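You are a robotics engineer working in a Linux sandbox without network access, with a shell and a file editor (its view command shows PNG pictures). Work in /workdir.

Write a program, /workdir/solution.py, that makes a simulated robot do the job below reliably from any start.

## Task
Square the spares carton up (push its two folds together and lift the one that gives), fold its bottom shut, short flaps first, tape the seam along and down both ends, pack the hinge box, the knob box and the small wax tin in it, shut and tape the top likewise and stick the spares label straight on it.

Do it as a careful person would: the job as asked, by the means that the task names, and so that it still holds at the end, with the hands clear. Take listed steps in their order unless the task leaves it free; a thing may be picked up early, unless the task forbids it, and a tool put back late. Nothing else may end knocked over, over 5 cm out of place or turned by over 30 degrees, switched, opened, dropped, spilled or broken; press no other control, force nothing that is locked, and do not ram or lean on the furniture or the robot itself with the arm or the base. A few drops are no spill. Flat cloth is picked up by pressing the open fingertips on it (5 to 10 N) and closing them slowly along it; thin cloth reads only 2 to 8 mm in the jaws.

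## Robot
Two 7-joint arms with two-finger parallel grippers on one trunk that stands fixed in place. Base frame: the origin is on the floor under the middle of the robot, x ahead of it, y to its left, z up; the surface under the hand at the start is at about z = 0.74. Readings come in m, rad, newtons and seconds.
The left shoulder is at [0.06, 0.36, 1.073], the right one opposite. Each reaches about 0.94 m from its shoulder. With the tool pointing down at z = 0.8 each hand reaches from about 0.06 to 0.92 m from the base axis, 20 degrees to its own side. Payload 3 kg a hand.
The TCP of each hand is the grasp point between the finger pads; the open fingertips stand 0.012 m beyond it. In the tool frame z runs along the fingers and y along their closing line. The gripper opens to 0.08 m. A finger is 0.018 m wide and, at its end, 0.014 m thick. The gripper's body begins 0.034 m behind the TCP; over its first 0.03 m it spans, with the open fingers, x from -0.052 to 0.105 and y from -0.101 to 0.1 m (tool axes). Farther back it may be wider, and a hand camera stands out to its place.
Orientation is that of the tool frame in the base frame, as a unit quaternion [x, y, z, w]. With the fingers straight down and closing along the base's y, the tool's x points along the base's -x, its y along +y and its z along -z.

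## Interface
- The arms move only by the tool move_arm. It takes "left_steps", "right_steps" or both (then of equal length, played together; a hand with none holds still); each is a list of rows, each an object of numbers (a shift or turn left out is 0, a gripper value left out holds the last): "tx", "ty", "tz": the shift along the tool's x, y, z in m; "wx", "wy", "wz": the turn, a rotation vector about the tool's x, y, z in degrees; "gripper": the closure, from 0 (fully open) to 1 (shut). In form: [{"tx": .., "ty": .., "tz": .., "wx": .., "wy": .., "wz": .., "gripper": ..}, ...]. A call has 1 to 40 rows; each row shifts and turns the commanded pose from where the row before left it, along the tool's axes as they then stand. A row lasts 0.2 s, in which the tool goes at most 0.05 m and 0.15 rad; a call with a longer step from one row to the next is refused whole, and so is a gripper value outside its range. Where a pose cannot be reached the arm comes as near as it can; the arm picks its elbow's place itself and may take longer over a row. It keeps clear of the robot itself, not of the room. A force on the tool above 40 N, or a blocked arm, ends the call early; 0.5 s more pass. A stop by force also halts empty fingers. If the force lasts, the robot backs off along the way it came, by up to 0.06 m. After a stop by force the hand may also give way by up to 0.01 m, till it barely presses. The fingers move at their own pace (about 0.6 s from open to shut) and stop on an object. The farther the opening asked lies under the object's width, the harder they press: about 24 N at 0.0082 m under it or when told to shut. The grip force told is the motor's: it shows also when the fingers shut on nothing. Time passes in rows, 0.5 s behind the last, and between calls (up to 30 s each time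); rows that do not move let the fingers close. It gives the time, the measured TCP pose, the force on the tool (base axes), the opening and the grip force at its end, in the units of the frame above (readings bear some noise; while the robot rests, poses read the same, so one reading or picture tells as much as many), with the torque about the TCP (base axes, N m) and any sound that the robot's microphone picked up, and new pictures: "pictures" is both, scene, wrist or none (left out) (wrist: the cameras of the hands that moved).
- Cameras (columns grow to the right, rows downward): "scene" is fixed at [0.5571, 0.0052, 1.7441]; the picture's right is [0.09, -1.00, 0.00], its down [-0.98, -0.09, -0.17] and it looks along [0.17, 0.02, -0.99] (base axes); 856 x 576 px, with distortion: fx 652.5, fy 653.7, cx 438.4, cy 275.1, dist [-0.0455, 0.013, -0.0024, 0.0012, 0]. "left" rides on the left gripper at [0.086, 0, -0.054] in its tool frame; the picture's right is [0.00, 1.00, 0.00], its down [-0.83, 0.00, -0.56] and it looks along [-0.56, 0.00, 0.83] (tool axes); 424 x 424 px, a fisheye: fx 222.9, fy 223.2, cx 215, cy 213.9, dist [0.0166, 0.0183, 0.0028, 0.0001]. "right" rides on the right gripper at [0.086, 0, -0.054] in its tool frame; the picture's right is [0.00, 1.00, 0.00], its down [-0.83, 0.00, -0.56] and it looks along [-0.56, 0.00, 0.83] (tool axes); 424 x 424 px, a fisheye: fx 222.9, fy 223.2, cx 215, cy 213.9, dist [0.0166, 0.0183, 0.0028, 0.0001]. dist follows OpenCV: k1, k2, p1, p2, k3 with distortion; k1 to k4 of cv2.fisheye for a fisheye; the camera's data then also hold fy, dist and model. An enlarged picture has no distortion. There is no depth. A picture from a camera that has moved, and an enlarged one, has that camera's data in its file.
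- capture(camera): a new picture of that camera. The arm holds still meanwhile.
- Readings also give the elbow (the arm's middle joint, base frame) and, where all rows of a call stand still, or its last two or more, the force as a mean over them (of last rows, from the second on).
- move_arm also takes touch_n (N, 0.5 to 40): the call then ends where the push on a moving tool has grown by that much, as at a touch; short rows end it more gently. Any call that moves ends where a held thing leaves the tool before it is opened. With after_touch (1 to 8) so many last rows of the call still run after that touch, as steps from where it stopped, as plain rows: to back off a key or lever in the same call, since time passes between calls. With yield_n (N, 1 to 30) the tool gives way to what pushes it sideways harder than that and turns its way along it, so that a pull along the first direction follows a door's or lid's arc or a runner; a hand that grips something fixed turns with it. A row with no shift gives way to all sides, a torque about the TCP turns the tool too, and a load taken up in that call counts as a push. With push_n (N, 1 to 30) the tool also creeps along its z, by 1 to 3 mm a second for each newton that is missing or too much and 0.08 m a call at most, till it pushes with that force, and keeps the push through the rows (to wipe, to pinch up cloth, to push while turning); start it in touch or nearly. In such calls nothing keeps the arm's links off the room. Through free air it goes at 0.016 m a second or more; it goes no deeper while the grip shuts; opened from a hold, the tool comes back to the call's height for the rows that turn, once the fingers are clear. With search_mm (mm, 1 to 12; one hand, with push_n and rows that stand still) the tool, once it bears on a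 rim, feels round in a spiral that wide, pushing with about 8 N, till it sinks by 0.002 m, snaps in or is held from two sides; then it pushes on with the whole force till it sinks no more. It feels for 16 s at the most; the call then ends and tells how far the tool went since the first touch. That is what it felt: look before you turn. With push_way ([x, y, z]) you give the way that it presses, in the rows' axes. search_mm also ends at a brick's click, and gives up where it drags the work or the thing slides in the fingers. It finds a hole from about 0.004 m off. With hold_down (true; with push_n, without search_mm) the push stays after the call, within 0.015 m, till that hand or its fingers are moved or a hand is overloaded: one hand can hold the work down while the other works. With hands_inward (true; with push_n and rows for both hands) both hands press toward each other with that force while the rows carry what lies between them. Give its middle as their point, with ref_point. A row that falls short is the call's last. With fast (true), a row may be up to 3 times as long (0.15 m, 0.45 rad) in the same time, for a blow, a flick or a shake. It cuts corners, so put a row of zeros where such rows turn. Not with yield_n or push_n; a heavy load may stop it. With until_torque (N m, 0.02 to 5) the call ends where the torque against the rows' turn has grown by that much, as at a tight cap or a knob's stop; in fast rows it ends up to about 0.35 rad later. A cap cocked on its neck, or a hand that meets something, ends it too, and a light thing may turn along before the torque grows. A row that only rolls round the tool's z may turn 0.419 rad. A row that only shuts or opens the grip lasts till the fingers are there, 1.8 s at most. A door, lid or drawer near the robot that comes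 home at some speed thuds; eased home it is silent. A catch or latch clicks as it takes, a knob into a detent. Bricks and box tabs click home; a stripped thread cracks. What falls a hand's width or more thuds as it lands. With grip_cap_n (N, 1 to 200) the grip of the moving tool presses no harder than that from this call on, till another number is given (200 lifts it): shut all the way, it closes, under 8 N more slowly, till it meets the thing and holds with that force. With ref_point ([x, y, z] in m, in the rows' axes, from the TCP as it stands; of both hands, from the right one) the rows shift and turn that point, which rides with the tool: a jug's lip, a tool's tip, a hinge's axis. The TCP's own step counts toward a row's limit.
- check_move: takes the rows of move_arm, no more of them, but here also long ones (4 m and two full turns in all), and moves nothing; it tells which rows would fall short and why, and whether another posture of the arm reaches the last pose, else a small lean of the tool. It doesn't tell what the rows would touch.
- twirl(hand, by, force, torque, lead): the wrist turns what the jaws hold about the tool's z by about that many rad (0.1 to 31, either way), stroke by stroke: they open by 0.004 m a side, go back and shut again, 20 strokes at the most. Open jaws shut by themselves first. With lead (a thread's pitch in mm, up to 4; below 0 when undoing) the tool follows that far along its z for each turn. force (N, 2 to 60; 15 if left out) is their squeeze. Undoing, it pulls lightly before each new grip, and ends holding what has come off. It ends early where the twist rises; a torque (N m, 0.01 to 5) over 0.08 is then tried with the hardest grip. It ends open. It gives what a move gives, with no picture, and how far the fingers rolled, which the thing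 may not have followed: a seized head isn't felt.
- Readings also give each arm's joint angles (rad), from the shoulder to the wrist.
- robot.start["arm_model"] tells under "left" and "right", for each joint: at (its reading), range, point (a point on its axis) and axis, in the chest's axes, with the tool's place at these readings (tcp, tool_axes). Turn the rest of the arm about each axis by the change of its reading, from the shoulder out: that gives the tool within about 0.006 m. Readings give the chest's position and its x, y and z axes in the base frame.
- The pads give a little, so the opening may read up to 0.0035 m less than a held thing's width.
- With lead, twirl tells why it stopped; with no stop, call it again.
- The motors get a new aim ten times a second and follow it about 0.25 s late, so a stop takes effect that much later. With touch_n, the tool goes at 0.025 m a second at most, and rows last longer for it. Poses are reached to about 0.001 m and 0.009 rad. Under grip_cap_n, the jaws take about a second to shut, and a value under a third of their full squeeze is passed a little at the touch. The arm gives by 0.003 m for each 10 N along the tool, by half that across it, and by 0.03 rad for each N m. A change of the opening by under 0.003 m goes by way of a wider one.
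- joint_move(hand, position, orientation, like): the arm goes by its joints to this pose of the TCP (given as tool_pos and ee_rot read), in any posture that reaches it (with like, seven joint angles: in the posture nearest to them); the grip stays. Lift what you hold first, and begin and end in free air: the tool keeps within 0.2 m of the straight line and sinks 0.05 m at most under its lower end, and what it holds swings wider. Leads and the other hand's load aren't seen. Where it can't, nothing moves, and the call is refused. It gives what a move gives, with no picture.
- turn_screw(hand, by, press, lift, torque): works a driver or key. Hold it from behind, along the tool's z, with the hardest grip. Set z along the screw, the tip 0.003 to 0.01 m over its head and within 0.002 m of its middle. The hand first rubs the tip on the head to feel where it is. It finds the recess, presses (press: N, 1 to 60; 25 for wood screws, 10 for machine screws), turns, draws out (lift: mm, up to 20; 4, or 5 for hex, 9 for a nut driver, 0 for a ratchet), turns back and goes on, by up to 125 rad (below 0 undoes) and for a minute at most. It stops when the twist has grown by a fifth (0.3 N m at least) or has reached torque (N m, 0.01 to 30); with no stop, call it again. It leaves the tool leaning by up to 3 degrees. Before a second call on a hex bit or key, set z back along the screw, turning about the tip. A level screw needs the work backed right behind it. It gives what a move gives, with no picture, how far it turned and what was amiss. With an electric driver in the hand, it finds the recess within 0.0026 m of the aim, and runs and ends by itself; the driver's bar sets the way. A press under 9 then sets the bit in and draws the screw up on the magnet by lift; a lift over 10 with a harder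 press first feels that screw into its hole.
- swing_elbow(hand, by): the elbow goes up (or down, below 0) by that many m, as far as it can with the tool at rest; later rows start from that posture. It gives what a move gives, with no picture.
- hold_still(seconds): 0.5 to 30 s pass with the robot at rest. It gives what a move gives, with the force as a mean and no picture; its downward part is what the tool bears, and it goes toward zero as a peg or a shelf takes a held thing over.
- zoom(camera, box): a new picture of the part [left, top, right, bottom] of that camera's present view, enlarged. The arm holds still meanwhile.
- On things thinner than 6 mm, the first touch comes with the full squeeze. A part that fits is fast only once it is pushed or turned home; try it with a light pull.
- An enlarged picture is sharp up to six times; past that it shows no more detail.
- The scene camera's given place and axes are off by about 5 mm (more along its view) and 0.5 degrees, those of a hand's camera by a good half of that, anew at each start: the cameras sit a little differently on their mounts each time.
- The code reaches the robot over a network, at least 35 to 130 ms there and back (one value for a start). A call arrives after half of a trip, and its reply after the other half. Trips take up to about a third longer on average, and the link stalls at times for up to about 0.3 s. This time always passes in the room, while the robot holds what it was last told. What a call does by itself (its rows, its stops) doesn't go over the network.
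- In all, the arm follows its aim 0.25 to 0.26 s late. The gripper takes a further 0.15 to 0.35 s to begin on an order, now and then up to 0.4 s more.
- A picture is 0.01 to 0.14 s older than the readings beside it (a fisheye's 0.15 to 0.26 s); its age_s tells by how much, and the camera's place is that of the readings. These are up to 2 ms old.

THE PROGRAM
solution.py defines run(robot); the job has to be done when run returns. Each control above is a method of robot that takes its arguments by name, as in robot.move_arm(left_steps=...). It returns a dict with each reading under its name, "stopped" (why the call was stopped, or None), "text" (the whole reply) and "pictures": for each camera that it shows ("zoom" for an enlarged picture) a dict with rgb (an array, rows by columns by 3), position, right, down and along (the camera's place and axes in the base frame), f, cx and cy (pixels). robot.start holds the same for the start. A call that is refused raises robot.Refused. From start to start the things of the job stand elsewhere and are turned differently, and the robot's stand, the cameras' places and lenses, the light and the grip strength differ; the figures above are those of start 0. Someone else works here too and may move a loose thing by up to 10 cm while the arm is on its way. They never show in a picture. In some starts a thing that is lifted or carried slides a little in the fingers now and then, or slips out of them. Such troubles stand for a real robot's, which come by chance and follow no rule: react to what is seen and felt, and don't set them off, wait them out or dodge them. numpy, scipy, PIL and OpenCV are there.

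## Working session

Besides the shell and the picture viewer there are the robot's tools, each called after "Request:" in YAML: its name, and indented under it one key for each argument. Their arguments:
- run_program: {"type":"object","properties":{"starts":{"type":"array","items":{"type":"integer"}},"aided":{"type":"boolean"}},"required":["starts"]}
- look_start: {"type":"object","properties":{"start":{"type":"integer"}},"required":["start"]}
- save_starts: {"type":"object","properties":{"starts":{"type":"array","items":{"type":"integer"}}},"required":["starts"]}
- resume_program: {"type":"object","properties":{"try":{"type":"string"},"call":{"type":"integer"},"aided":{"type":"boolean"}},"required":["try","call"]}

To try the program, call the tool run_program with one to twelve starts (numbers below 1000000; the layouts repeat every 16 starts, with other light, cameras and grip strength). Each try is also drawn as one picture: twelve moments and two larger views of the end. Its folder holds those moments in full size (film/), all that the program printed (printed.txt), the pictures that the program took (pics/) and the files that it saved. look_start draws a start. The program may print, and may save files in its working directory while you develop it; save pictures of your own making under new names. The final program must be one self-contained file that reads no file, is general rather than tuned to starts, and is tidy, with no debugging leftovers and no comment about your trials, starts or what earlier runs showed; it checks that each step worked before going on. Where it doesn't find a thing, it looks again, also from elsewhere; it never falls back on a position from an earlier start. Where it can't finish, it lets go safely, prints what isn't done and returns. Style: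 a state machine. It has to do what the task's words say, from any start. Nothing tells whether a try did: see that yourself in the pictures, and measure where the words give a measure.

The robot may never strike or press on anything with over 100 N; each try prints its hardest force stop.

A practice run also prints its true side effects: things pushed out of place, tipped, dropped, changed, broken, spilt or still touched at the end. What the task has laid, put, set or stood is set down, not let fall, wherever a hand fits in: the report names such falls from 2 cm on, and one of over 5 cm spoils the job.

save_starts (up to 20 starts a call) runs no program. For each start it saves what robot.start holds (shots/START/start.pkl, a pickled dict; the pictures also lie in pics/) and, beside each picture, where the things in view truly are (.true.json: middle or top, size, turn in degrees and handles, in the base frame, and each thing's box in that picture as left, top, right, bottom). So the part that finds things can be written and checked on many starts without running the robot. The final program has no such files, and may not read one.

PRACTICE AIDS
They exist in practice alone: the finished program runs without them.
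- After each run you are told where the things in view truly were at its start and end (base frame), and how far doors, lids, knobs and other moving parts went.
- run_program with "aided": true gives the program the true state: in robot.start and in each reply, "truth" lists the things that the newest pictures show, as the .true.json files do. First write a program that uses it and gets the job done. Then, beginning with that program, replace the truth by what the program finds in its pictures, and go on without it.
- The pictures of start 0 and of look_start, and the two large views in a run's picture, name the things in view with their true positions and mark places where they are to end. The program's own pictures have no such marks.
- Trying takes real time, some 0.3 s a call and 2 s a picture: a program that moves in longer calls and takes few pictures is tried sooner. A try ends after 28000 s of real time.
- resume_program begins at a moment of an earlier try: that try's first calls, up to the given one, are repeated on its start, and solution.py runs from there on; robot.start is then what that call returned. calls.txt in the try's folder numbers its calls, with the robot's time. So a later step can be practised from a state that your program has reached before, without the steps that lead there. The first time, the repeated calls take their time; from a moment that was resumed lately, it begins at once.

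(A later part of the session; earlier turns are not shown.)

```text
truly, at the end (base frame, m): spares carton middle [0.642, -0.078, 0.792], turned 180.0 degrees; spares label middle [0.913, -0.335, 0.815], turned -75.0 degrees; spares carton front top flap middle [0.642, -0.045, 0.867], turned to 53.1 degrees (shut 90.0, open 0.0); spares carton left top flap middle [0.711, 0.002, 0.84], turned to 88.8 degrees (shut 90.0, open 0.0); spares carton left wall middle [0.751, 0.004, 0.792], turned to 87.6 degrees (shut 90.0, open 0.0); spares carton back top flap middle [0.636, 0.053, 0.867], turned to 53.1 degrees (shut 90.0, open 0.0); label feeder middle [0.938, -0.328, 0.777], turned -75.0 degrees; spares carton right top flap middle [0.568, 0.006, 0.84], turned to 88.8 degrees (shut 90.0, open 0.0); red tape gun middle [0.805, -0.433, 0.767], turned 115.0 degrees; spares carton back wall middle [0.637, 0.086, 0.792], turned to 92.4 degrees (shut 90.0, open 0.0); spares carton right wall middle [0.528, 0.005, 0.792], turned to 87.6 degrees (shut 90.0, open 0.0)
truly, parts that move: spares carton back bottom flap turns from 90 (shut) to 0 (open) degrees: 0 at the start, -60.1 to 90.3 on the way, 90 at the end; spares carton right bottom flap turns from 90 (shut) to 0 (open) degrees: -0 at the start, -0 to 125.8 on the way, 89.7 at the end; spares carton back wall turns from 90 (shut) to 0 (open) degrees: 178 at the start, 45 to 178 on the way, 92.4 at the end; spares carton right wall turns from 90 (shut) to 0 (open) degrees: 2 at the start, 2 to 135 on the way, 87.6 at the end; spares carton front bottom flap turns from 90 (shut) to 0 (open) degrees: 0 at the start, -9.5 to 90.3 on the way, 90 at the end; spares carton right top flap turns from 90 (shut) to 0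 (open) degrees: -0 at the start, -0.3 to 127.5 on the way, 88.8 at the end; spares carton back top flap turns from 90 (shut) to 0 (open) degrees: 0 at the start, -59.9 to 90.3 on the way, 53.1 at the end; spares carton left bottom flap turns from 90 (shut) to 0 (open) degrees: 0 at the start, 0 to 122 on the way, 89.7 at the end
clear_space: the arm stopped in row 7 (left hand): the held thing left the tool; the commanded pose is now the measured one
fetch_gun: the arm stopped in row 7 (right hand): the held thing left the tool; the commanded pose is now the measured one
fetch_gun: the arm stopped in row 13 (right hand): the held thing left the tool; the commanded pose is now the measured one
take_fallen_gun: the tape gun is not to be seen
take_fallen_gun: the tape gun is not to be seen
take_fallen_gun: the tape gun is not to be seen
take_fallen_gun: the tape gun is not to be seen
take_fallen_gun: the tape gun is not to be seen
take_fallen_gun: the tape gun is not to be seen
take_fallen_gun: the tape gun is not to be seen
Not done: tape the top, stick the label on.

start 343: the program ran to its end; ended at 1126 s after 508 calls; force stops 0; side effects: none; picture: runs/070_start343/film.png
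truly, at the start (base frame, m): spares carton middle [0.674, 0.093, 0.742], turned -84.0 degrees; hinge box middle [0.602, 0.423, 0.755], turned -70.0 degrees; spares carton inside top [0.629, 0.088, 0.823], turned -84.0 degrees; knob box middle [0.7, 0.307, 0.758], turned -149.0 degrees; small wax tin middle [0.777, 0.436, 0.757], turned -105.0 degrees; spares label middle [0.825, -0.278, 0.815], turned -61.0 degrees; red tape gun middle [0.612, -0.344, 0.769], turned 82.0 degrees; spares carton back wall middle [0.692, -0.066, 0.751], turned to 178.0 degrees (shut 90.0, open 0.0); spares carton back bottom flap middle [0.601, -0.076, 0.751], turned to 0.0 degrees (shut 90.0, open 0.0); label feeder middle [0.847, -0.265, 0.777], turned -61.0 degrees; spares carton back top flap middle [0.782, -0.056, 0.751], turned to 0.0 degrees (shut 90.0, open 0.0); spares carton left bottom flap middle [0.583, 0.113, 0.748], turned to 0.0 degrees (shut 90.0, open 0.0); spares carton front bottom flap middle [0.583, 0.083, 0.742], turned to 0.0 degrees (shut 90.0, open 0.0)
truly, at the end (base frame, m): spares carton middle [0.65, -0.058, 0.792], turned -179.0 degrees; spares label middle [0.839, -0.272, 0.815], turned -61.0 degrees; spares carton front top flap middle [0.65, -0.018, 0.843], turned to 90.1 degrees (shut 90.0, open 0.0); spares carton back top flap middle [0.643, 0.064, 0.843], turned to 89.8 degrees (shut 90.0, open 0.0); spares carton right top flap middle [0.575, 0.024, 0.839], turned to 89.8 degrees (shut 90.0, open 0.0); spares carton back wall middle [0.643, 0.105, 0.793], turned to 91.9 degrees (shut 90.0, open 0.0); spares carton left top flap middle [0.718, 0.023, 0.839], turned to 89.8 degrees (shut 90.0, open 0.0); spares carton right wall middle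 [0.535, 0.022, 0.793], turned to 88.1 degrees (shut 90.0, open 0.0); red tape gun middle [0.609, -0.345, 0.769], turned 84.0 degrees
truly, parts that move: spares carton back wall turns from 90 (shut) to 0 (open) degrees: 178 at the start, 45 to 178 on the way, 91.9 at the end; spares carton back bottom flap turns from 90 (shut) to 0 (open) degrees: 0 at the start, -61.6 to 90.3 on the way, 89.9 at the end; spares carton back top flap turns from 90 (shut) to 0 (open) degrees: 0 at the start, -62.1 to 90.3 on the way, 89.8 at the end; spares carton left bottom flap turns from 90 (shut) to 0 (open) degrees: 0 at the start, 0 to 124.9 on the way, 89.7 at the end; spares carton front bottom flap turns from 90 (shut) to 0 (open) degrees: 0 at the start, -9.4 to 90.3 on the way, 89.9 at the end; spares carton left wall turns from 90 (shut) to 0 (open) degrees: 2 at the start, 2 to 135 on the way, 88.1 at the end; spares carton left top flap turns from 90 (shut) to 0 (open) degrees: 0 at the start, -1.4 to 126.4 on the way, 89.8 at the end; spares carton front top flap turns from 90 (shut) to 0 (open) degrees: 0 at the start, -9.4 to 90.3 on the way, 90.1 at the end
press_label: the label is not seen to sit straight
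press_label: the label is not seen to sit straight
press_label: the label is not seen to sit straight
press_label: the label is not seen to sit straight
press_label: the label is not seen to sit straight
press_label: the label is not seen to sit straight
press_label: the label is not seen to sit straight
Not done: stick the label on.

start 344: the program ran to its end; ended at 863 s after 370 calls; force stops 0; side effects: none; picture: runs/070_start344/film.png
truly, at the start (base frame, m): spares carton middle [0.732, -0.072, 0.742], turned -94.0 degrees; hinge box middle [0.777, 0.135, 0.755], turned 109.0 degrees; spares carton inside top [0.688, -0.069, 0.823], turned -94.0 degrees; knob box middle [0.681, 0.134, 0.758], turned 74.0 degrees; small wax tin middle [0.581, 0.279, 0.757], turned 45.0 degrees; spares label middle [0.874, -0.389, 0.815], turned -94.0 degrees; spares carton back bottom flap middle [0.629, -0.225, 0.751], turned to 0.0 degrees (shut 90.0, open 0.0); spares carton right bottom flap middle [0.631, -0.255, 0.745], turned to -0.0 degrees (shut 90.0, open 0.0); spares carton front bottom flap middle [0.641, -0.065, 0.742], turned to 0.0 degrees (shut 90.0, open 0.0); spares carton left bottom flap middle [0.647, -0.035, 0.748], turned to 0.0 degrees (shut 90.0, open 0.0); spares carton back wall middle [0.72, -0.231, 0.751], turned to 178.0 degrees (shut 90.0, open 0.0); spares carton right wall middle [0.718, -0.262, 0.745], turned to 2.0 degrees (shut 90.0, open 0.0); spares carton left wall middle [0.734, -0.042, 0.748], turned to 2.0 degrees (shut 90.0, open 0.0); spares carton back top flap middle [0.812, -0.238, 0.751], turned to 0.0 degrees (shut 90.0, open 0.0); spares carton right top flap middle [0.805, -0.268, 0.745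], turned to -0.0 degrees (shut 90.0, open 0.0); spares carton front top flap middle [0.823, -0.079, 0.742], turned to 0.0 degrees (shut 90.0, open 0.0)
truly, at the end (base frame, m): spares carton middle [0.643, -0.131, 0.792], turned -180.0 degrees; spares label middle [0.644, -0.091, 0.845], turned -90.0 degrees; spares carton back top flap middle [0.636, -0.008, 0.843], turned to 90.0 degrees (shut 90.0, open 0.0); spares carton front top flap middle [0.643, -0.09, 0.843], turned to 90.2 degrees (shut 90.0, open 0.0); red tape gun middle [0.705, -0.571, 0.769], turned 100.0 degrees; spares carton back wall middle [0.636, 0.033, 0.792], turned to 92.4 degrees (shut 90.0, open 0.0); spares carton right top flap middle [0.568, -0.048, 0.839], turned to 89.9 degrees (shut 90.0, open 0.0)
truly, parts that move: spares carton back bottom flap turns from 90 (shut) to 0 (open) degrees: 0 at the start, -59.4 to 90.3 on the way, 90 at the end; spares carton right bottom flap turns from 90 (shut) to 0 (open) degrees: -0 at the start, -0 to 129.3 on the way, 89.7 at the end; spares carton front bottom flap turns from 90 (shut) to 0 (open) degrees: 0 at the start, -9.9 to 90.3 on the way, 90 at the end; spares carton left bottom flap turns from 90 (shut) to 0 (open) degrees: 0 at the start, 0 to 127.6 on the way, 89.7 at the end; spares carton back wall turns from 90 (shut) to 0 (open) degrees: 178 at the start, 45 to 178 on the way, 92.4 at the end; spares carton right wall turns from 90 (shut) to 0 (open) degrees: 2 at the start, 2 to 135 on the way, 87.6 at the end; spares carton left wall turns from 90 (shut) to 0 (open) degrees: 2 at the start, 2 to 135 on the way, 87.6 at the end; spares carton back top flap turns from 90 (shut) to 0 (open) degrees: 0 at the start, -60.9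 to 90.3 on the way, 90 at the end
The carton is packed, shut and labelled.

start 345: the program ran to its end; ended at 1052 s after 447 calls; force stops 0; side effects: none; picture: runs/070_start345/film.png
truly, at the start (base frame, m): hinge box middle [0.903, 0.249, 0.755], turned -41.0 degrees; spares carton inside top [0.655, 0.1, 0.823], turned -90.0 degrees; knob box middle [0.549, 0.271, 0.758], turned -90.0 degrees; small wax tin middle [0.906, 0.088, 0.757], turned 51.0 degrees; spares label middle [0.815, -0.3, 0.815], turned -90.0 degrees; spares carton back bottom flap middle [0.609, -0.06, 0.751], turned to 0.0 degrees (shut 90.0, open 0.0); spares carton back wall middle [0.7, -0.06, 0.751], turned to 178.0 degrees (shut 90.0, open 0.0); red tape gun middle [0.635, -0.366, 0.769], turned 82.0 degrees; spares carton back top flap middle [0.791, -0.06, 0.751], turned to 0.0 degrees (shut 90.0, open 0.0); spares carton left bottom flap middle [0.613, 0.13, 0.748], turned to 0.0 degrees (shut 90.0, open 0.0); spares carton front bottom flap middle [0.609, 0.1, 0.742], turned to 0.0 degrees (shut 90.0, open 0.0); spares carton left wall middle [0.7, 0.13, 0.748], turned to 2.0 degrees (shut 90.0, open 0.0); label feeder middle [0.841, -0.3, 0.777], turned -90.0 degrees; spares carton front top flap middle [0.791, 0.1, 0.742], turned to 0.0 degrees (shut 90.0, open 0.0); spares carton left top flap middle [0.787, 0.13, 0.748], turned to 0.0 degrees (shut 90.0, open 0.0)
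truly, at the end (base frame, m): spares carton middle [0.644, -0.08, 0.792], turned 180.0 degrees; spares label middle [0.644, -0.039, 0.845], turned -91.0 degrees; red tape gun middle [0.631, -0.366, 0.769], turned 84.0 degrees; spares carton front top flap middle [0.645, -0.04, 0.843], turned to 90.2 degrees (shut 90.0, open 0.0); spares carton right top flap middle [0.57, 0.004, 0.839], turned to 89.9 degrees (shut 90.0, open 0.0); spares carton left top flap middle [0.713, 0.0, 0.839], turned to 89.9 degrees (shut 90.0, open 0.0); spares carton right wall middle [0.53, 0.003, 0.792], turned to 87.6 degrees (shut 90.0, open 0.0); spares carton back top flap middle [0.639, 0.043, 0.843], turned to 90.0 degrees (shut 90.0, open 0.0); spares carton back wall middle [0.639, 0.083, 0.792], turned to 92.4 degrees (shut 90.0, open 0.0); label feeder middle [0.841, -0.3, 0.777], turned -90.0 degrees
truly, parts that move: spares carton back bottom flap turns from 90 (shut) to 0 (open) degrees: 0 at the start, -61.8 to 90.3 on the way, 90 at the end; spares carton back wall turns from 90 (shut) to 0 (open) degrees: 178 at the start, 45 to 178 on the way, 92.4 at the end; spares carton back top flap turns from 90 (shut) to 0 (open) degrees: 0 at the start, -60.1 to 90.3 on the way, 90 at the end; spares carton left bottom flap turns from 90 (shut) to 0 (open) degrees: 0 at the start, 0 to 126.6 on the way, 89.7 at the end; spares carton front bottom flap turns from 90 (shut) to 0 (open) degrees: 0 at the start, -9 to 90.3 on the way, 90 at the end; spares carton left wall turns from 90 (shut) to 0 (open) degrees: 2 at the start, 2 to 135 on the way, 87.6 at the end; spares carton front top flap turns from 90 (shut) to 0 (open) degrees: 0 at the start, -10.6 to 90.3 on the way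, 90.2 at the end; spares carton left top flap turns from 90 (shut) to 0 (open) degrees: 0 at the start, -1.4 to 126.7 on the way, 89.9 at the end
pack: the fingers missed the hinge box
pack: the arm stopped in row 11 (left hand): the held thing left the tool; the commanded pose is now the measured one
The carton is packed, shut and labelled.

start 346: the program ran to its end; ended at 921 s after 393 calls; force stops 0; side effects: none; picture: runs/070_start346/film.png
truly, at the start (base frame, m): spares carton middle [0.746, -0.039, 0.742], turned -96.0 degrees; hinge box middle [0.821, 0.309, 0.755], turned -148.0 degrees; spares carton inside top [0.701, -0.034, 0.823], turned -96.0 degrees; knob box middle [0.654, 0.216, 0.758], turned -137.0 degrees; small wax tin middle [0.759, 0.197, 0.757], turned -66.0 degrees; spares label middle [0.786, -0.421, 0.815], turned -72.0 degrees; spares carton back bottom flap middle [0.637, -0.188, 0.751], turned to 0.0 degrees (shut 90.0, open 0.0); spares carton right bottom flap middle [0.638, -0.218, 0.745], turned to -0.0 degrees (shut 90.0, open 0.0); spares carton back wall middle [0.728, -0.198, 0.751], turned to 178.0 degrees (shut 90.0, open 0.0); spares carton right wall middle [0.725, -0.228, 0.745], turned to 2.0 degrees (shut 90.0, open 0.0); spares carton front bottom flap middle [0.655, -0.029, 0.742], turned to 0.0 degrees (shut 90.0, open 0.0); spares carton left bottom flap middle [0.662, 0.001, 0.748], turned to 0.0 degrees (shut 90.0, open 0.0); spares carton back top flap middle [0.819, -0.208, 0.751], turned to 0.0 degrees (shut 90.0, open 0.0); spares carton right top flap middle [0.812, -0.237, 0.745], turned to -0.0 degrees (shut 90.0, open 0.0); spares carton left wall middle [0.749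, -0.009, 0.748], turned to 2.0 degrees (shut 90.0, open 0.0); red tape gun middle [0.619, -0.496, 0.769], turned 79.0 degrees
truly, at the end (base frame, m): spares carton middle [0.642, -0.131, 0.792], turned -180.0 degrees; spares label middle [0.642, -0.09, 0.845], turned -89.0 degrees; red tape gun middle [0.618, -0.496, 0.769], turned 79.0 degrees; spares carton back top flap middle [0.635, -0.008, 0.843], turned to 90.0 degrees (shut 90.0, open 0.0); spares carton front top flap middle [0.642, -0.091, 0.843], turned to 90.2 degrees (shut 90.0, open 0.0); spares carton back wall middle [0.635, 0.032, 0.792], turned to 92.4 degrees (shut 90.0, open 0.0); label feeder middle [0.81, -0.413, 0.777], turned -72.0 degrees; spares carton right top flap middle [0.567, -0.048, 0.839], turned to 89.9 degrees (shut 90.0, open 0.0)
truly, parts that move: spares carton back bottom flap turns from 90 (shut) to 0 (open) degrees: 0 at the start, -62 to 90.3 on the way, 90 at the end; spares carton right bottom flap turns from 90 (shut) to 0 (open) degrees: -0 at the start, -0 to 126.9 on the way, 89.7 at the end; spares carton back wall turns from 90 (shut) to 0 (open) degrees: 178 at the start, 45 to 178 on the way, 92.4 at the end; spares carton right wall turns from 90 (shut) to 0 (open) degrees: 2 at the start, 2 to 135 on the way, 87.6 at the end; spares carton front bottom flap turns from 90 (shut) to 0 (open) degrees: 0 at the start, -9.6 to 90.3 on the way, 90 at the end; spares carton left bottom flap turns from 90 (shut) to 0 (open) degrees: 0 at the start, 0 to 128.7 on the way, 89.7 at the end; spares carton back top flap turns from 90 (shut) to 0 (open) degrees: 0 at the start, -60.8 to 90.3 on the way, 90 at the end; spares carton right top flap turns from 90 (shut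) to 0 (open) degrees: -0 at the start, -0 to 127.3 on the way, 89.9 at the end
pack: the fingers missed the knob box
The carton is packed, shut and labelled.

start 347: the program ran to its end; ended at 828 s after 354 calls; force stops 0; side effects: none; picture: runs/070_start347/film.png
truly, at the start (base frame, m): spares carton middle [0.7, 0.0, 0.742], turned -90.0 degrees; hinge box middle [0.707, 0.26, 0.755], turned 89.0 degrees; spares carton inside top [0.655, 0.0, 0.823], turned -90.0 degrees; knob box middle [0.576, 0.214, 0.758], turned -70.0 degrees; small wax tin middle [0.835, 0.223, 0.757], turned -30.0 degrees; spares label middle [0.815, -0.4, 0.815], turned -90.0 degrees; spares carton back bottom flap middle [0.609, -0.16, 0.751], turned to 0.0 degrees (shut 90.0, open 0.0); spares carton right bottom flap middle [0.613, -0.19, 0.745], turned to -0.0 degrees (shut 90.0, open 0.0); spares carton back wall middle [0.7, -0.16, 0.751], turned to 178.0 degrees (shut 90.0, open 0.0); spares carton right wall middle [0.7, -0.19, 0.745], turned to 2.0 degrees (shut 90.0, open 0.0); spares carton left bottom flap middle [0.613, 0.03, 0.748], turned to 0.0 degrees (shut 90.0, open 0.0); spares carton front bottom flap middle [0.609, 0.0, 0.742], turned to 0.0 degrees (shut 90.0, open 0.0); spares carton left wall middle [0.7, 0.03, 0.748], turned to 2.0 degrees (shut 90.0, open 0.0); spares carton back top flap middle [0.791, -0.16, 0.751], turned to 0.0 degrees (shut 90.0, open 0.0); spares carton right top flap middle [0.787, -0.19, 0.745], turned to -0.0 degrees (shut 90.0, open 0.0); red tape gun middle [0.635, -0.466, 0.769], turned 82.0 degrees
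truly, at the end (base frame, m): spares carton middle [0.646, -0.128, 0.792], turned -180.0 degrees; spares label middle [0.647, -0.088, 0.845], turned -90.0 degrees; red tape gun middle [0.631, -0.466, 0.769], turned 83.0 degrees; spares carton back top flap middle [0.639, -0.005, 0.843], turned to 90.1 degrees (shut 90.0, open 0.0); spares carton front top flap middle [0.646, -0.087, 0.843], turned to 90.2 degrees (shut 90.0, open 0.0); spares carton back wall middle [0.639, 0.036, 0.792], turned to 92.4 degrees (shut 90.0, open 0.0); spares carton right top flap middle [0.571, -0.045, 0.839], turned to 89.9 degrees (shut 90.0, open 0.0); label feeder middle [0.841, -0.4, 0.777], turned -90.0 degrees; spares carton right wall middle [0.531, -0.047, 0.792], turned to 87.6 degrees (shut 90.0, open 0.0)
truly, parts that move: spares carton back bottom flap turns from 90 (shut) to 0 (open) degrees: 0 at the start, -62.7 to 90.3 on the way, 90 at the end; spares carton right bottom flap turns from 90 (shut) to 0 (open) degrees: -0 at the start, -0 to 127.6 on the way, 89.7 at the end; spares carton back wall turns from 90 (shut) to 0 (open) degrees: 178 at the start, 45 to 178 on the way, 92.4 at the end; spares carton right wall turns from 90 (shut) to 0 (open) degrees: 2 at the start, 2 to 135 on the way, 87.6 at the end; spares carton left bottom flap turns from 90 (shut) to 0 (open) degrees: 0 at the start, 0 to 126.5 on the way, 89.7 at the end; spares carton front bottom flap turns from 90 (shut) to 0 (open) degrees: 0 at the start, -9.3 to 90.3 on the way, 90 at the end; spares carton left wall turns from 90 (shut) to 0 (open) degrees: 2 at the start, 2 to 135 on the way, 87.6 at the end; spares carton back top flap turns from 90 (shut) to 0 (open) degrees: 0 at the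 start, -61.4 to 90.3 on the way, 90.1 at the end
The carton is packed, shut and labelled.
```

```bash
cd /workdir && sed -n 96,332p src/p3.py && sed -n 998,1106p src/p3.py
```

```text
# -------------------------------------------------------------------------------------------- the job

class Job:
    """The state machine. Each state does one step, checks it and returns the state that follows.

    Opening:  survey, clear_space, place_flat, square_up, stand_up
    Shutting: turn_crosswise, fold_short_flaps, turn_lengthwise, spread_back_flap, fold_front_flap, fold_back_flap
    Taping:   hold_shut, fetch_gun, tape_far_end, tape_seam, tape_near_end, check_tape, check_ends
    Packing:  turn_over, spread_back_flap, pack, make_room, then shutting and taping again
    Label:    fetch_label, stick_label, press_label
    Setbacks: take_stock, take_fallen_gun, lay_gun_flat, return_gun, find_unpacked
    """

    MOST_TRIES = 7
    MOST_VISITS = 25

    def __init__(self, robot):
        self.arms = Arms(robot)
        self.visits, self.setbacks = Counter(), Counter()
        self.mounts = {hand: np.zeros(6) for hand in SIDE}
        self.places = {}
        self.held = {}
        self.carton = None
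        self.prospect = None
        self.gun_grasp = GUN_GRASP
        self.gun_home = None
        self.station_y = None
        self.unpacked = list(ITEMS)
        self.undone = ["square the carton up", "fold the bottom shut", "tape the bottom", "pack the carton",
                       "fold the top shut", "tape the top", "stick the label on"]

    def run(self):
        state = self.survey
        while state:
            state = self.step(state)
        print(f"Not done: {', '.join(self.undone)}." if self.undone else "The carton is packed, shut and labelled.")

    def step(self, state):
        """Runs a state and returns the next one. A setback leads to take_stock, unless it keeps coming back."""
        stage = state.__name__, len(self.undone)
        self.visits[stage] += 1
        try:
            return state() if self.visits[stage] <= self.MOST_VISITS else None
        except Exception as setback:  # Whatever went wrong, the hands have to let go safely.
            print(f"{state.__name__}: {setback}")
            self.setbacks[stage] += 1
            self.let_go()
            return self.take_stock if self.setbacks[stage] < self.MOST_TRIES else None

    def tick_off(self, step):
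        if step in self.undone:
            self.undone.remove(step)

    def is_done(self, step):
        return step not in self.undone

    @property
    def face(self):
        """Which face of the carton is uppermost."""
        return "top" if self.carton.posture == "upright" else "bottom"

    def let_go(self):
        """Takes both hands up out of the work and sets down what they hold; a hand that steadies the carton is last."""
        for hand in ("right", "left"):
            try:
                thing, _ = self.held.get(hand, (None, None))
                if thing and self.arms.width(hand) < 0.015:
                    self.note_loss(hand, thing)
                elif thing is GUN:
                    self.put_gun_back()
                elif not thing and 0.001 < self.arms.width(hand) < 0.01:
                    self.arms.grip(hand, 0.03)
                self.arms.move(**{hand: self.arms.drawn_in(hand, aloft(self.arms.at(hand)))}, step=0.02)
                if hand in self.held:
                    self.set_down(hand, self.places[thing])
            except (Setback, self.arms.robot.Refused) as setback:
                print(f"while letting go: {setback}")

    def note_loss(self, hand, thing):
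        """A gun that has slipped out has to go back to its place; an item that fell into the carton stays there."""
        self.forget(hand)
        if thing is GUN and self.gun_home is None:
            self.gun_home = self.places[GUN]
        if thing in self.unpacked and self.carton and self.carton.is_under(self.arms.at(hand)[:3, 3]):
            self.unpacked.remove(thing)

    def both(self, pairs, **options):
        """Moves the two hands together through (left, right) pairs of poses."""
        left, right = zip(*pairs)
        return self.arms.move(left, right, **options)

    # Looking.

    def views(self, width=None, **ways):
        """Takes hands to places and a picture from each."""
        self.arms.move(**ways, width=width)
        self.arms.rest(*ways, pictures="wrist")
        pictures = self.arms.reply["pictures"]
        return [View(hand, pictures[hand], self.mounts[hand], self.arms.width(hand)) for hand in ways]

    def table_views(self):
        """Ever new views of the whole table."""
        for x, y, yaw in ((0.72, 0.26, 0), (0.78, 0.42, 25), (0.78, 0.13, 0)):
            yield self.views(**{hand: [aloft(self.arms.at(hand)), gaze([x, y * side, TABLE], yaw * side, 12, 0.47)]
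                                for hand, side in SIDE.items()})

    def locate(self, thing, views, least=0.45):
        """Looks for a thing in some views, first where it was, and notes its place. Returns whether it was seen."""
        place, score = thing.fit(views, self.places[thing]) if thing in self.places else (None, 0)
        if score < 0.65:
            place, score = best([thing.search(views), (place, score)])
        if thing in ITEMS and not self.carton and FLAT in self.places and FLAT.gap(self.places[FLAT], place) == 0:
            place, score = thing.fit(views, [*place[:3], TABLE + FLAT.size[2]])
        if score > least:
            self.places[thing] = place
        return score > least

    def find(self, things):
        """Searches the table for things, from more places if need be. Returns the first views."""
        first = None
        for views, least in zip(self.table_views(), (0.57, 0.55, 0.45)):
            first = first or views
            things = [thing for thing in things if not self.locate(thing, views, least)]
            if not things:
                return first
        raise Setback(f"the {things[0].name} is not to be seen")

    def close_in(self, hand, thing, look_from, width):
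        """Looks at a thing from close by till it is seen to lie where the hand is aimed."""
        for _ in range(4):
            expected = self.places[thing]
            spot = look_from(expected)
            way = [aloft(spot, min(self.arms.at(hand)[2, 3], TRAVEL_Z)), spot]
            if not self.locate(thing, self.views(**{hand: way}, width=width), 0.38):
                break
            if np.linalg.norm(self.places[thing][:2] - expected[:2]) < 0.012:
                return self.places[thing]
        raise Setback(f"the {thing.name} is not where it was")

    def inspect(self):
        """Looks at the opened carton with both cameras and sees whether it is as in prospect or still as it was."""
        guesses = [guess for guess in (self.prospect, self.carton) if guess]
        middle = [guesses[0].x, guesses[0].y, TABLE + 0.7 * guesses[0].long_hinge]
        for swing in (60, 35):
            views = self.views(**{hand: [aloft(self.arms.at(hand)), gaze(middle, -swing * side, 27, 0.42)]
                                  for hand, side in SIDE.items()})
            for hand in SIDE:
                self.arms.lift_elbow(hand)
            carton, score = best(guess.fit(views) for guess in guesses)
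            for guess, x, y in product(guesses, (0, -0.06, 0.06), (0, -0.06, 0.06)):
                if score < 0.65:
                    carton, score = best([(carton, score), replace(guess, x=guess.x + x, y=guess.y + y).fit(views)])
            moved = (replace(guess, x=carton.x, y=carton.y, yaw=carton.yaw) for guess in guesses)
            carton, score = best([(carton, score), *(guess.fit(views) for guess in moved)])
            # Shut and bottom up, it has the outline of an open one that is upright: the tape tells them apart.
            if carton.posture == "inverted" and self.is_done("tape the bottom") and carton.taped(views) < 0.5:
                carton, score = Carton("upright", carton.x, carton.y, carton.yaw).fit(views)
            if score > 0.5:
                self.carton, self.prospect = carton, None
                return views
        raise Setback("the carton is not as it should be")

    def look_inside(self):
        """Looks down into the open carton. Returns how far along the seam each item that is seen there lies."""
        frame, seen = self.carton.frame, {}
        views = self.views(left=in_carton(self.carton, 0, 0.21, 0))
        for item in ITEMS:
            place, score = best(item.fit(views, [*spot[:2], self.carton.yaw + 90, spot[2]])
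                                for spot in carry(frame, block(np.linspace(-0.084, 0.084, 13), [-0.025], [2 * BOARD])))
            if score > 0.6 and self.carton.is_under([*place[:2], 0]):
                seen[item] = carry(np.linalg.inv(frame), [*place[:2], 0])[0]
        self.unpacked = [item for item in self.unpacked if item not in seen]
        return seen

    # Handling loose things.

    def grasp_for(self, hand, item, place, most_lean=35):
        """The most upright grasp of an item that the arm reaches, or None."""
        centre = carry(standing(*place), [0, 0, item.size[2] - 0.004])
        away = heading(centre - self.arms.shoulder(hand))
        yaws = away + np.arange(0, 360, 30) if item is TIN else place[2] + np.array([0, 180])
        others = [other for other in self.unpacked if other is not item]
        for lean in range(0, most_lean + 1, 5):
            options = []
            for yaw in yaws:
                pitch, roll = lean * np.clip(2 * cos(away - yaw), -1, 1), min(lean, 12) * sin(away - yaw)
                grasp = pose(centre + 0.0001 * lean * Z, rot(Z, yaw) @ rot(Y, -pitch) @ rot(X, roll) @ down(0))
                if pitch <= 20 and self.arms.reaches(hand, grasp, 0.005):
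                    fingers = carry(grasp, [[0, -0.045, 0], [0, 0.045, 0]])
                    room = min([0.025] + [other.gap(self.places[other], fingers).min() for other in others])
                    options.append((room - 0.00002 * abs(wrap(yaw - away + 60 * SIDE[hand])), grasp))
            if options:
                return max(options, key=lambda option: option[0])[1]
        return None

    def pick_up(self, hand, thing, grasp_at, width):
        """Grasps a thing that is `width` wide and lifts it a little; `grasp_at` gives the grasp for its place."""
        def grasp_or_stop(place):
            if (grasp := grasp_at(place)) is None:
                raise Setback(f"the {thing.name} is out of reach")
            return grasp

        place = self.close_in(hand, thing, lambda place: backed(grasp_or_stop(place), 0.12), OPEN)
        grasp = grasp_or_stop(place)
        self.arms.move(**{hand: backed(grasp, 0.05)}, step=0.025, width=width + 0.022)
        if self.arms.move(**{hand: grasp}, step=0.01, touch_n=8):
            raise Setback(f"the fingers came down on something by the {thing.name}")
        if abs(self.arms.grip(hand, 0) - width) > 0.005:
            self.arms.grip(hand, OPEN)
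            raise Setback(f"the fingers missed the {thing.name}")
        self.held[hand] = thing, np.linalg.inv(standing(*place)) @ self.arms.at(hand)
        self.arms.load[hand] = GUN_WEIGHT if thing is GUN else 1.3
        self.arms.move(**{hand: raised(grasp, 0.06)}, step=0.012)
        if self.arms.width(hand) < width - 0.006:
            raise Setback(f"the {thing.name} slipped out")

    def forget(self, hand):
        self.held.pop(hand, None)
        self.arms.load[hand] = 0.0

    def release(self, hand):
        """Opens the fingers just enough to leave what they hold."""
        self.forget(hand)
        self.arms.grip(hand, self.arms.width(hand) + 0.016)

    def set_down(self, hand, place):
        """Lowers what the hand holds till it stands at a place, and leaves it there."""
        thing, grasp = self.held[hand]
        target = standing(*place) @ grasp
        self.arms.move(**{hand: [aloft(target, self.arms.at(hand)[2, 3]), raised(target, 0.025)]}, step=0.03, turn=0.1)
        self.arms.feel(hand, raised(target, -0.006), 1.5 + self.arms.load[hand] * 0.6)
        self.release(hand)
        self.places[thing] = place
        self.arms.move(**{hand: backed(self.arms.at(hand), 0.09)}, step=0.025)

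        self.leave_carton()

    def fetch_label(self):
        """Scoops up the end of the label that stands out of its feeder, pinches it and draws the label off."""
        def hand(place, x, height, width=0.05):
            return pinching(standing(*place[:2], place[2] + 90, TABLE + FEEDER_HEIGHT), x, height, 60, width)

        self.stand_by("left")
        place = self.close_in("right", LABEL, lambda place: backed(hand(place, -0.05, 0), 0.13), 0.05)
        self.arms.move(right=[hand(place, -0.075, height) for height in (0.03, -0.014)], step=0.012)
        self.arms.move(right=[hand(place, -0.049, -0.014), hand(place, -0.039, 0.014)], step=0.006)
        for width in (0.036, 0.022, 0.008, 0):
            self.arms.move(right=hand(place, -0.039, 0.014, width), width=width)
        self.arms.move(right=hand(place, -0.06, 0.06, 0), step=0.012)
        if LABEL.fit(self.views(right=hand(place, -0.09, 0.16, 0)), place)[1] > 0.6:
            raise Setback("the label stayed in its feeder")
        del self.places[LABEL]
        return self.stick_label

    def stick_label(self):
        """Lays the label along the front flap; the left hand pins its far end while the right one peels off it."""
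        carton, arms = self.carton, self.arms
        frame = carton.frame @ pose([-0.007, -HALF_WIDTH / 2, carton.top])
        finger = (OPEN + FINGER_THICKNESS) / 2
        pin = frame @ touching([0.046, 0.01, 0], rot(Y, 8) @ down(180), across=FINGER_HALF_WIDTH, along=finger)
        arms.move(right=pose(arms.at("right")[:3, 3], pinching(frame, 0, 0, 85)[:3, :3]))
        arms.lift_elbow("right")
        arms.move(right=[pinching(frame, -0.002, *spot) for spot in ((0.16, 80), (0.14, 45), (0.1, 45))], step=0.03)
        arms.move(right=[pinching(frame, x, height, 45) for x, height in (
            (-0.002, 0.076), (-0.008, 0.07), (-0.022, 0.048), (-0.032, 0.02))], step=0.006)
        arms.move(left=[shifted(pin, [0.01, 0.2, 0.1]), shifted(pin, [0.015, 0.07, 0.03])], width=OPEN)
        arms.move(left=[shifted(pin, [0.005, 0, 0.02]), pin], step=0.01)
        arms.push("left", -Z, 10)
        for width in (0.012, 0.024):
            arms.move(right=pinching(frame, -0.032 - width / 4, 0.02, 45, width), width=width)
        arms.move(right=pinching(frame, -0.06, 0.016, 45, 0.024), step=0.004)
        arms.move(right=pinching(frame, -0.09, 0.016, 45, 0.024), step=0.006)
        clear = pinching(frame, -0.11, 0.05, 45, 0.024)
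        arms.move(right=[clear, shifted(clear, [0, -0.16, 0.01])], step=0.015)
        return self.press_label

    def press_label(self):
        """Presses the label on from end to end and looks whether it sits straight."""
        carton, arms = self.carton, self.arms
        frame = carton.frame @ pose([0, -HALF_WIDTH / 2, carton.top])

        def dab(x, height):
            return frame @ touching([x, 0, height], down(180))

        self.stand_by("right")
        arms.move(left=[raised(arms.at("left"), 0.02), dab(0.048, 0.03)], step=0.02)
        arms.grip("left", 0.03)
        for x in np.linspace(0.048, -0.048, 7):
            arms.move(left=[dab(x, 0.012), dab(x, -0.004)], step=0.006)
            arms.move(left=dab(x, 0.012), step=0.01)
        views = self.inspect()
        middle = carry(self.carton.frame, [0, -HALF_WIDTH / 2, self.carton.top])
        expected = [*middle[:2], self.carton.yaw - 90, middle[2] - FEEDER_HEIGHT]
        place, score = replace(LABEL, colour="white on card").fit(views, expected)
        if score < 0.55 or abs(wrap(place[2] - self.carton.yaw + 90)) > 8:
            raise Setback("the label is not seen to sit straight")
        self.tick_off("stick the label on")
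        self.stand_by(*SIDE)
        return None

    def take_stock(self):
        """After a setback: finds the loose things again, sees how far the carton has got and goes on from there."""
        if self.station_y is None:
            return self.survey
        try:
            self.find([GUN])
        except Setback:
            if self.gun_home is None:
                raise
            return self.take_fallen_gun
        if self.gun_home is not None:
            return self.return_gun
        if self.carton:
            self.inspect()
        elif not self.sees_tube():
            self.find([FLAT, *ITEMS])
            return self.clear_space
        carton = self.carton
        if carton.posture == "lying":
            return self.stand_up
        self.tick_off("square the carton up")
        if self.is_done("tape the top"):
            if LABEL in self.places:
                return self.fetch_label
            return self.stick_label if self.arms.width("right") < 0.002 else self.press_label
        if self.is_done(f"tape the {self.face}"):
            return self.turn_over
        if self.face == "top" and not self.is_done("pack the carton"):
            return self.find_unpacked if carton.back < -15 else self.spread_back_flap
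        if carton.front > 34:
            return self.hold_shut if carton.back > 34 else self.fold_back_flap
        if carton.front > 12:
            return self.fold_front_flap
        return self.turn_lengthwise if min(carton.ends) > 40 else self.turn_crosswise

    def find_unpacked(self):
        """Sees which items are in the carton and where on the table the others are."""
        self.look_inside()
        self.find(self.unpacked)
        return self.make_room


def run(robot):
    Job(robot).run()
```

View /workdir/runs/070_start337/film.png

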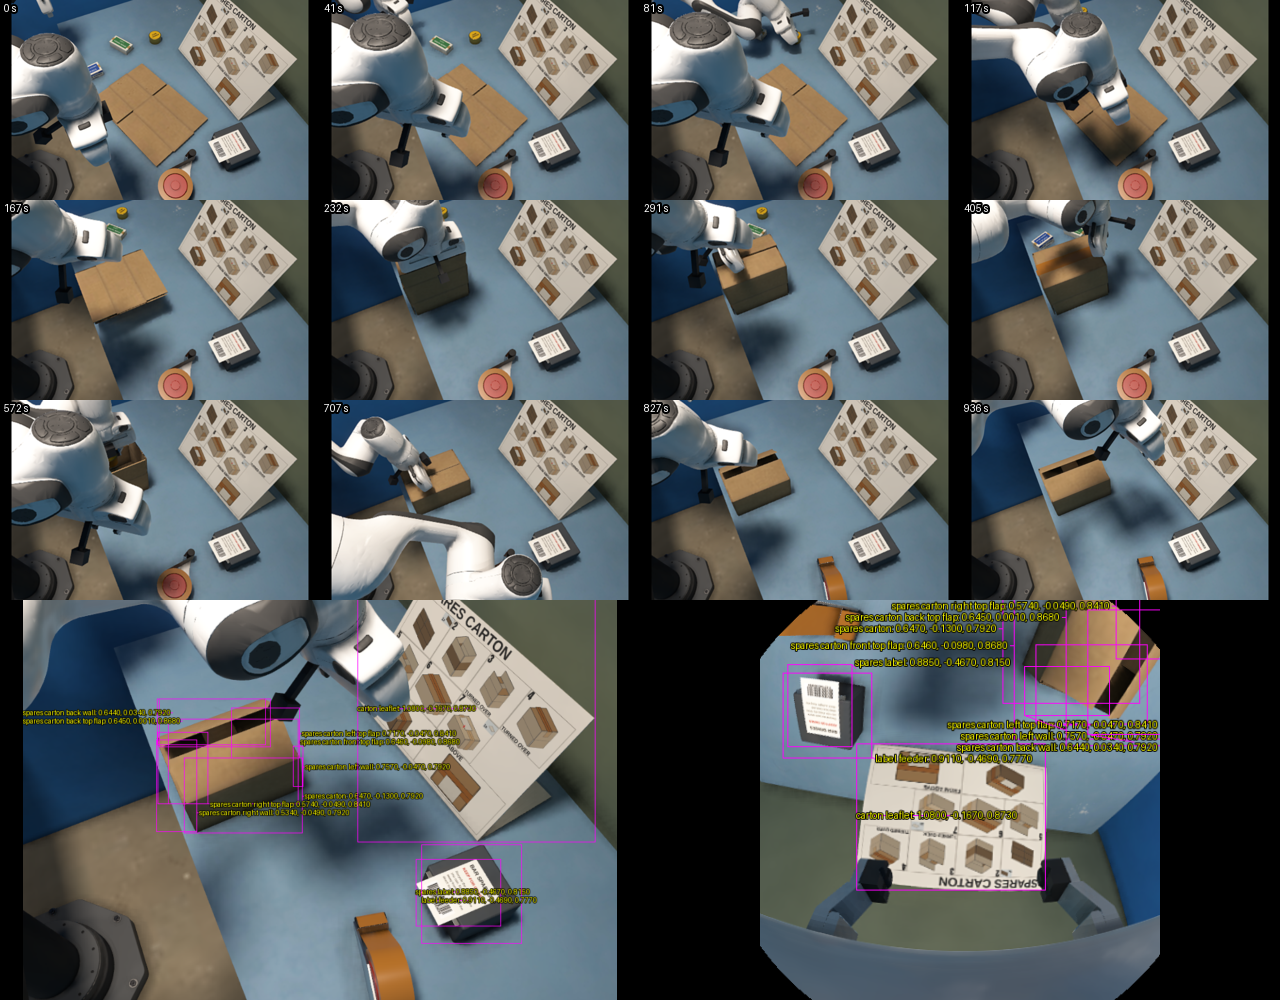

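View /workdir/runs/070_start342/film.png

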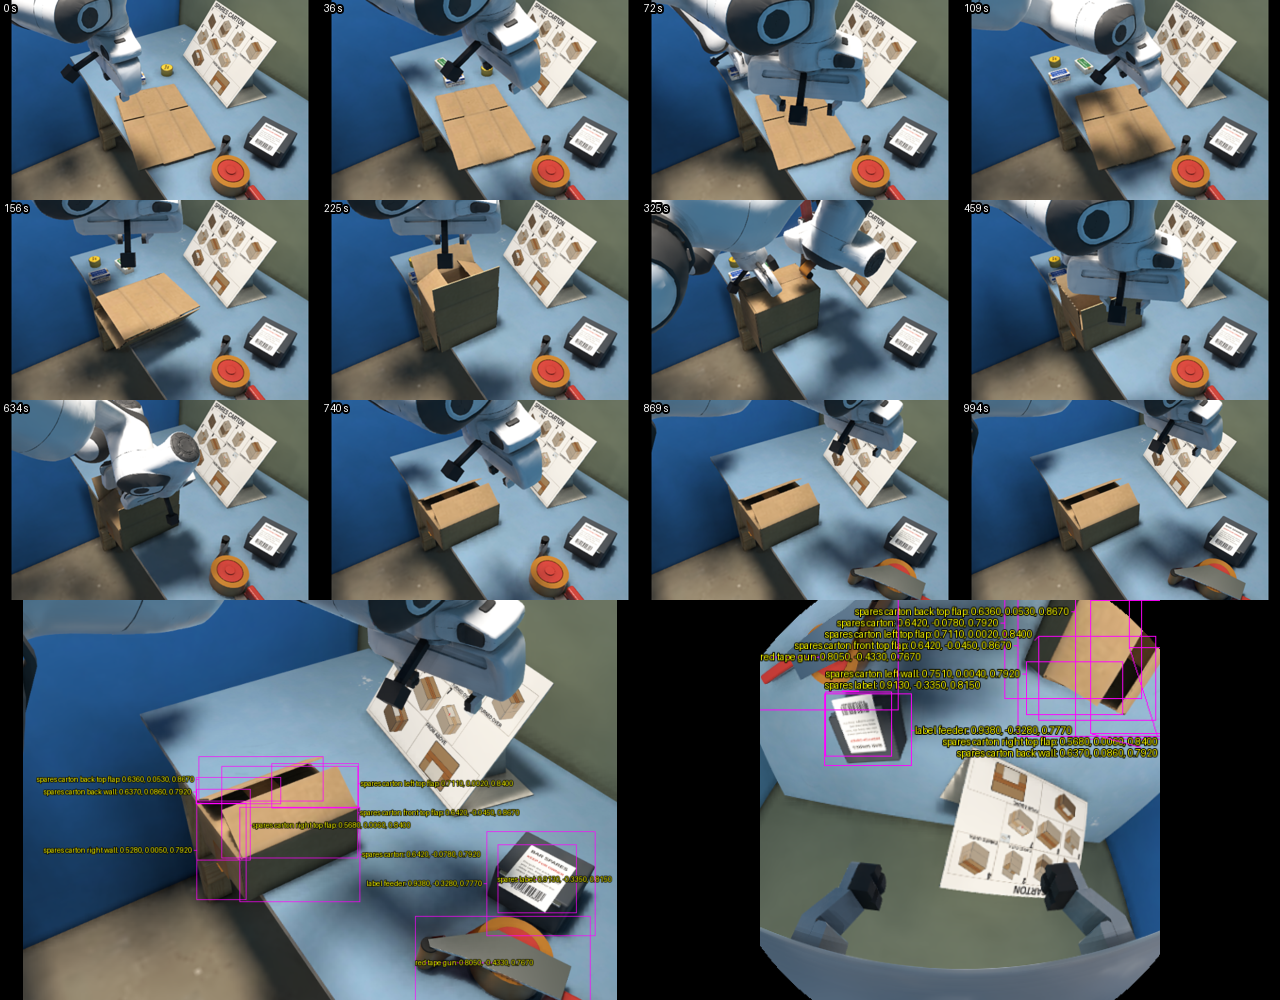

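```bash
cd /workdir && for s in 337 342 343; do ls runs/070_start$s runs/070_start$s/film; ls runs/070_start$s/pics/*.png | tail -32 | xargs -n1 basename | tr '\n' ' '; echo; done; tail -5 runs/070_start343/calls.txt | cut -c1-300; cat dev/mt.py
```

```text
runs/070_start337:
calls.txt
film
film.png
pics
printed.txt
solution.py

runs/070_start337/film:
00_0s.png
01_41s.png
02_81s.png
03_117s.png
04_167s.png
05_232s.png
06_291s.png
07_405s.png
08_572s.png
09_707s.png
10_827s.png
11_936s.png
440_right.png 442_left.png 442_right.png 444_left.png 444_right.png 446_left.png 446_right.png 451_right.png 453_right.png 456_right.png 460_left.png 460_right.png 462_left.png 462_right.png 464_left.png 464_right.png 466_left.png 466_right.png 469_right.png 471_right.png 473_right.png 477_left.png 477_right.png 479_left.png 479_right.png 481_left.png 481_right.png 484_left.png 484_right.png 489_right.png 491_right.png 493_right.png 
runs/070_start342:
calls.txt
film
film.png
pics
printed.txt
solution.py

runs/070_start342/film:
00_0s.png
01_36s.png
02_72s.png
03_109s.png
04_156s.png
05_225s.png
06_325s.png
07_459s.png
08_634s.png
09_740s.png
10_869s.png
11_994s.png
477_right.png 479_left.png 479_right.png 481_left.png 481_right.png 484_left.png 484_right.png 489_right.png 491_right.png 493_right.png 497_left.png 497_right.png 499_left.png 499_right.png 501_left.png 501_right.png 503_left.png 503_right.png 507_right.png 509_right.png 511_right.png 516_left.png 516_right.png 518_left.png 518_right.png 520_left.png 520_right.png 522_left.png 522_right.png 527_right.png 529_right.png 531_right.png 
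runs/070_start343:
calls.txt
film
film.png
pics
printed.txt
solution.py

runs/070_start343/film:
00_0s.png
01_39s.png
02_78s.png
03_124s.png
04_179s.png
05_255s.png
06_404s.png
07_555s.png
08_719s.png
09_842s.png
10_988s.png
11_1126s.png
434_left.png 434_right.png 438_left.png 438_right.png 440_left.png 440_right.png 459_left.png 459_right.png 464_left.png 464_right.png 466_left.png 466_right.png 485_left.png 485_right.png 490_left.png 490_right.png 492_left.png 492_right.png 511_left.png 511_right.png 515_left.png 515_right.png 517_left.png 517_right.png 537_left.png 537_right.png 541_left.png 541_right.png 543_left.png 543_right.png 563_left.png 563_right.png 
504 1118.3 s move_arm
505 1123.5 s move_arm
506 1124.5 s move_arm
507 1125.5 s move_arm
508 1126.2 s move_arm
import sys,glob,os
from PIL import Image,ImageDraw
# mt.py cols width globs...
cols,w=int(sys.argv[1]),int(sys.argv[2]); fs=[f for g in sys.argv[3:] for f in sorted(glob.glob('/workdir/'+g)) if not os.path.basename(f).startswith('000') or '000' in g]
ims=[Image.open(f).convert('RGB') for f in fs]
ims=[i.resize((w,int(i.height*w/i.width)),Image.LANCZOS) for i in ims]
rows=[ims[i:i+cols] for i in range(0,len(ims),cols)]
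W=Image.new('RGB',(w*min(cols,len(ims)),sum(max(i.height for i in r) for r in rows))); y=k=0
for r in rows:
    for j,i in enumerate(r):
        ImageDraw.Draw(i).text((3,3),fs[k].split('/')[3][-8:]+' '+os.path.basename(fs[k])[:-4],fill=(255,255,0)); k+=1; W.paste(i,(j*w,y))
    y+=max(i.height for i in r)
W.save('/workdir/pics/m.png'); print(len(fs),W.size)
```

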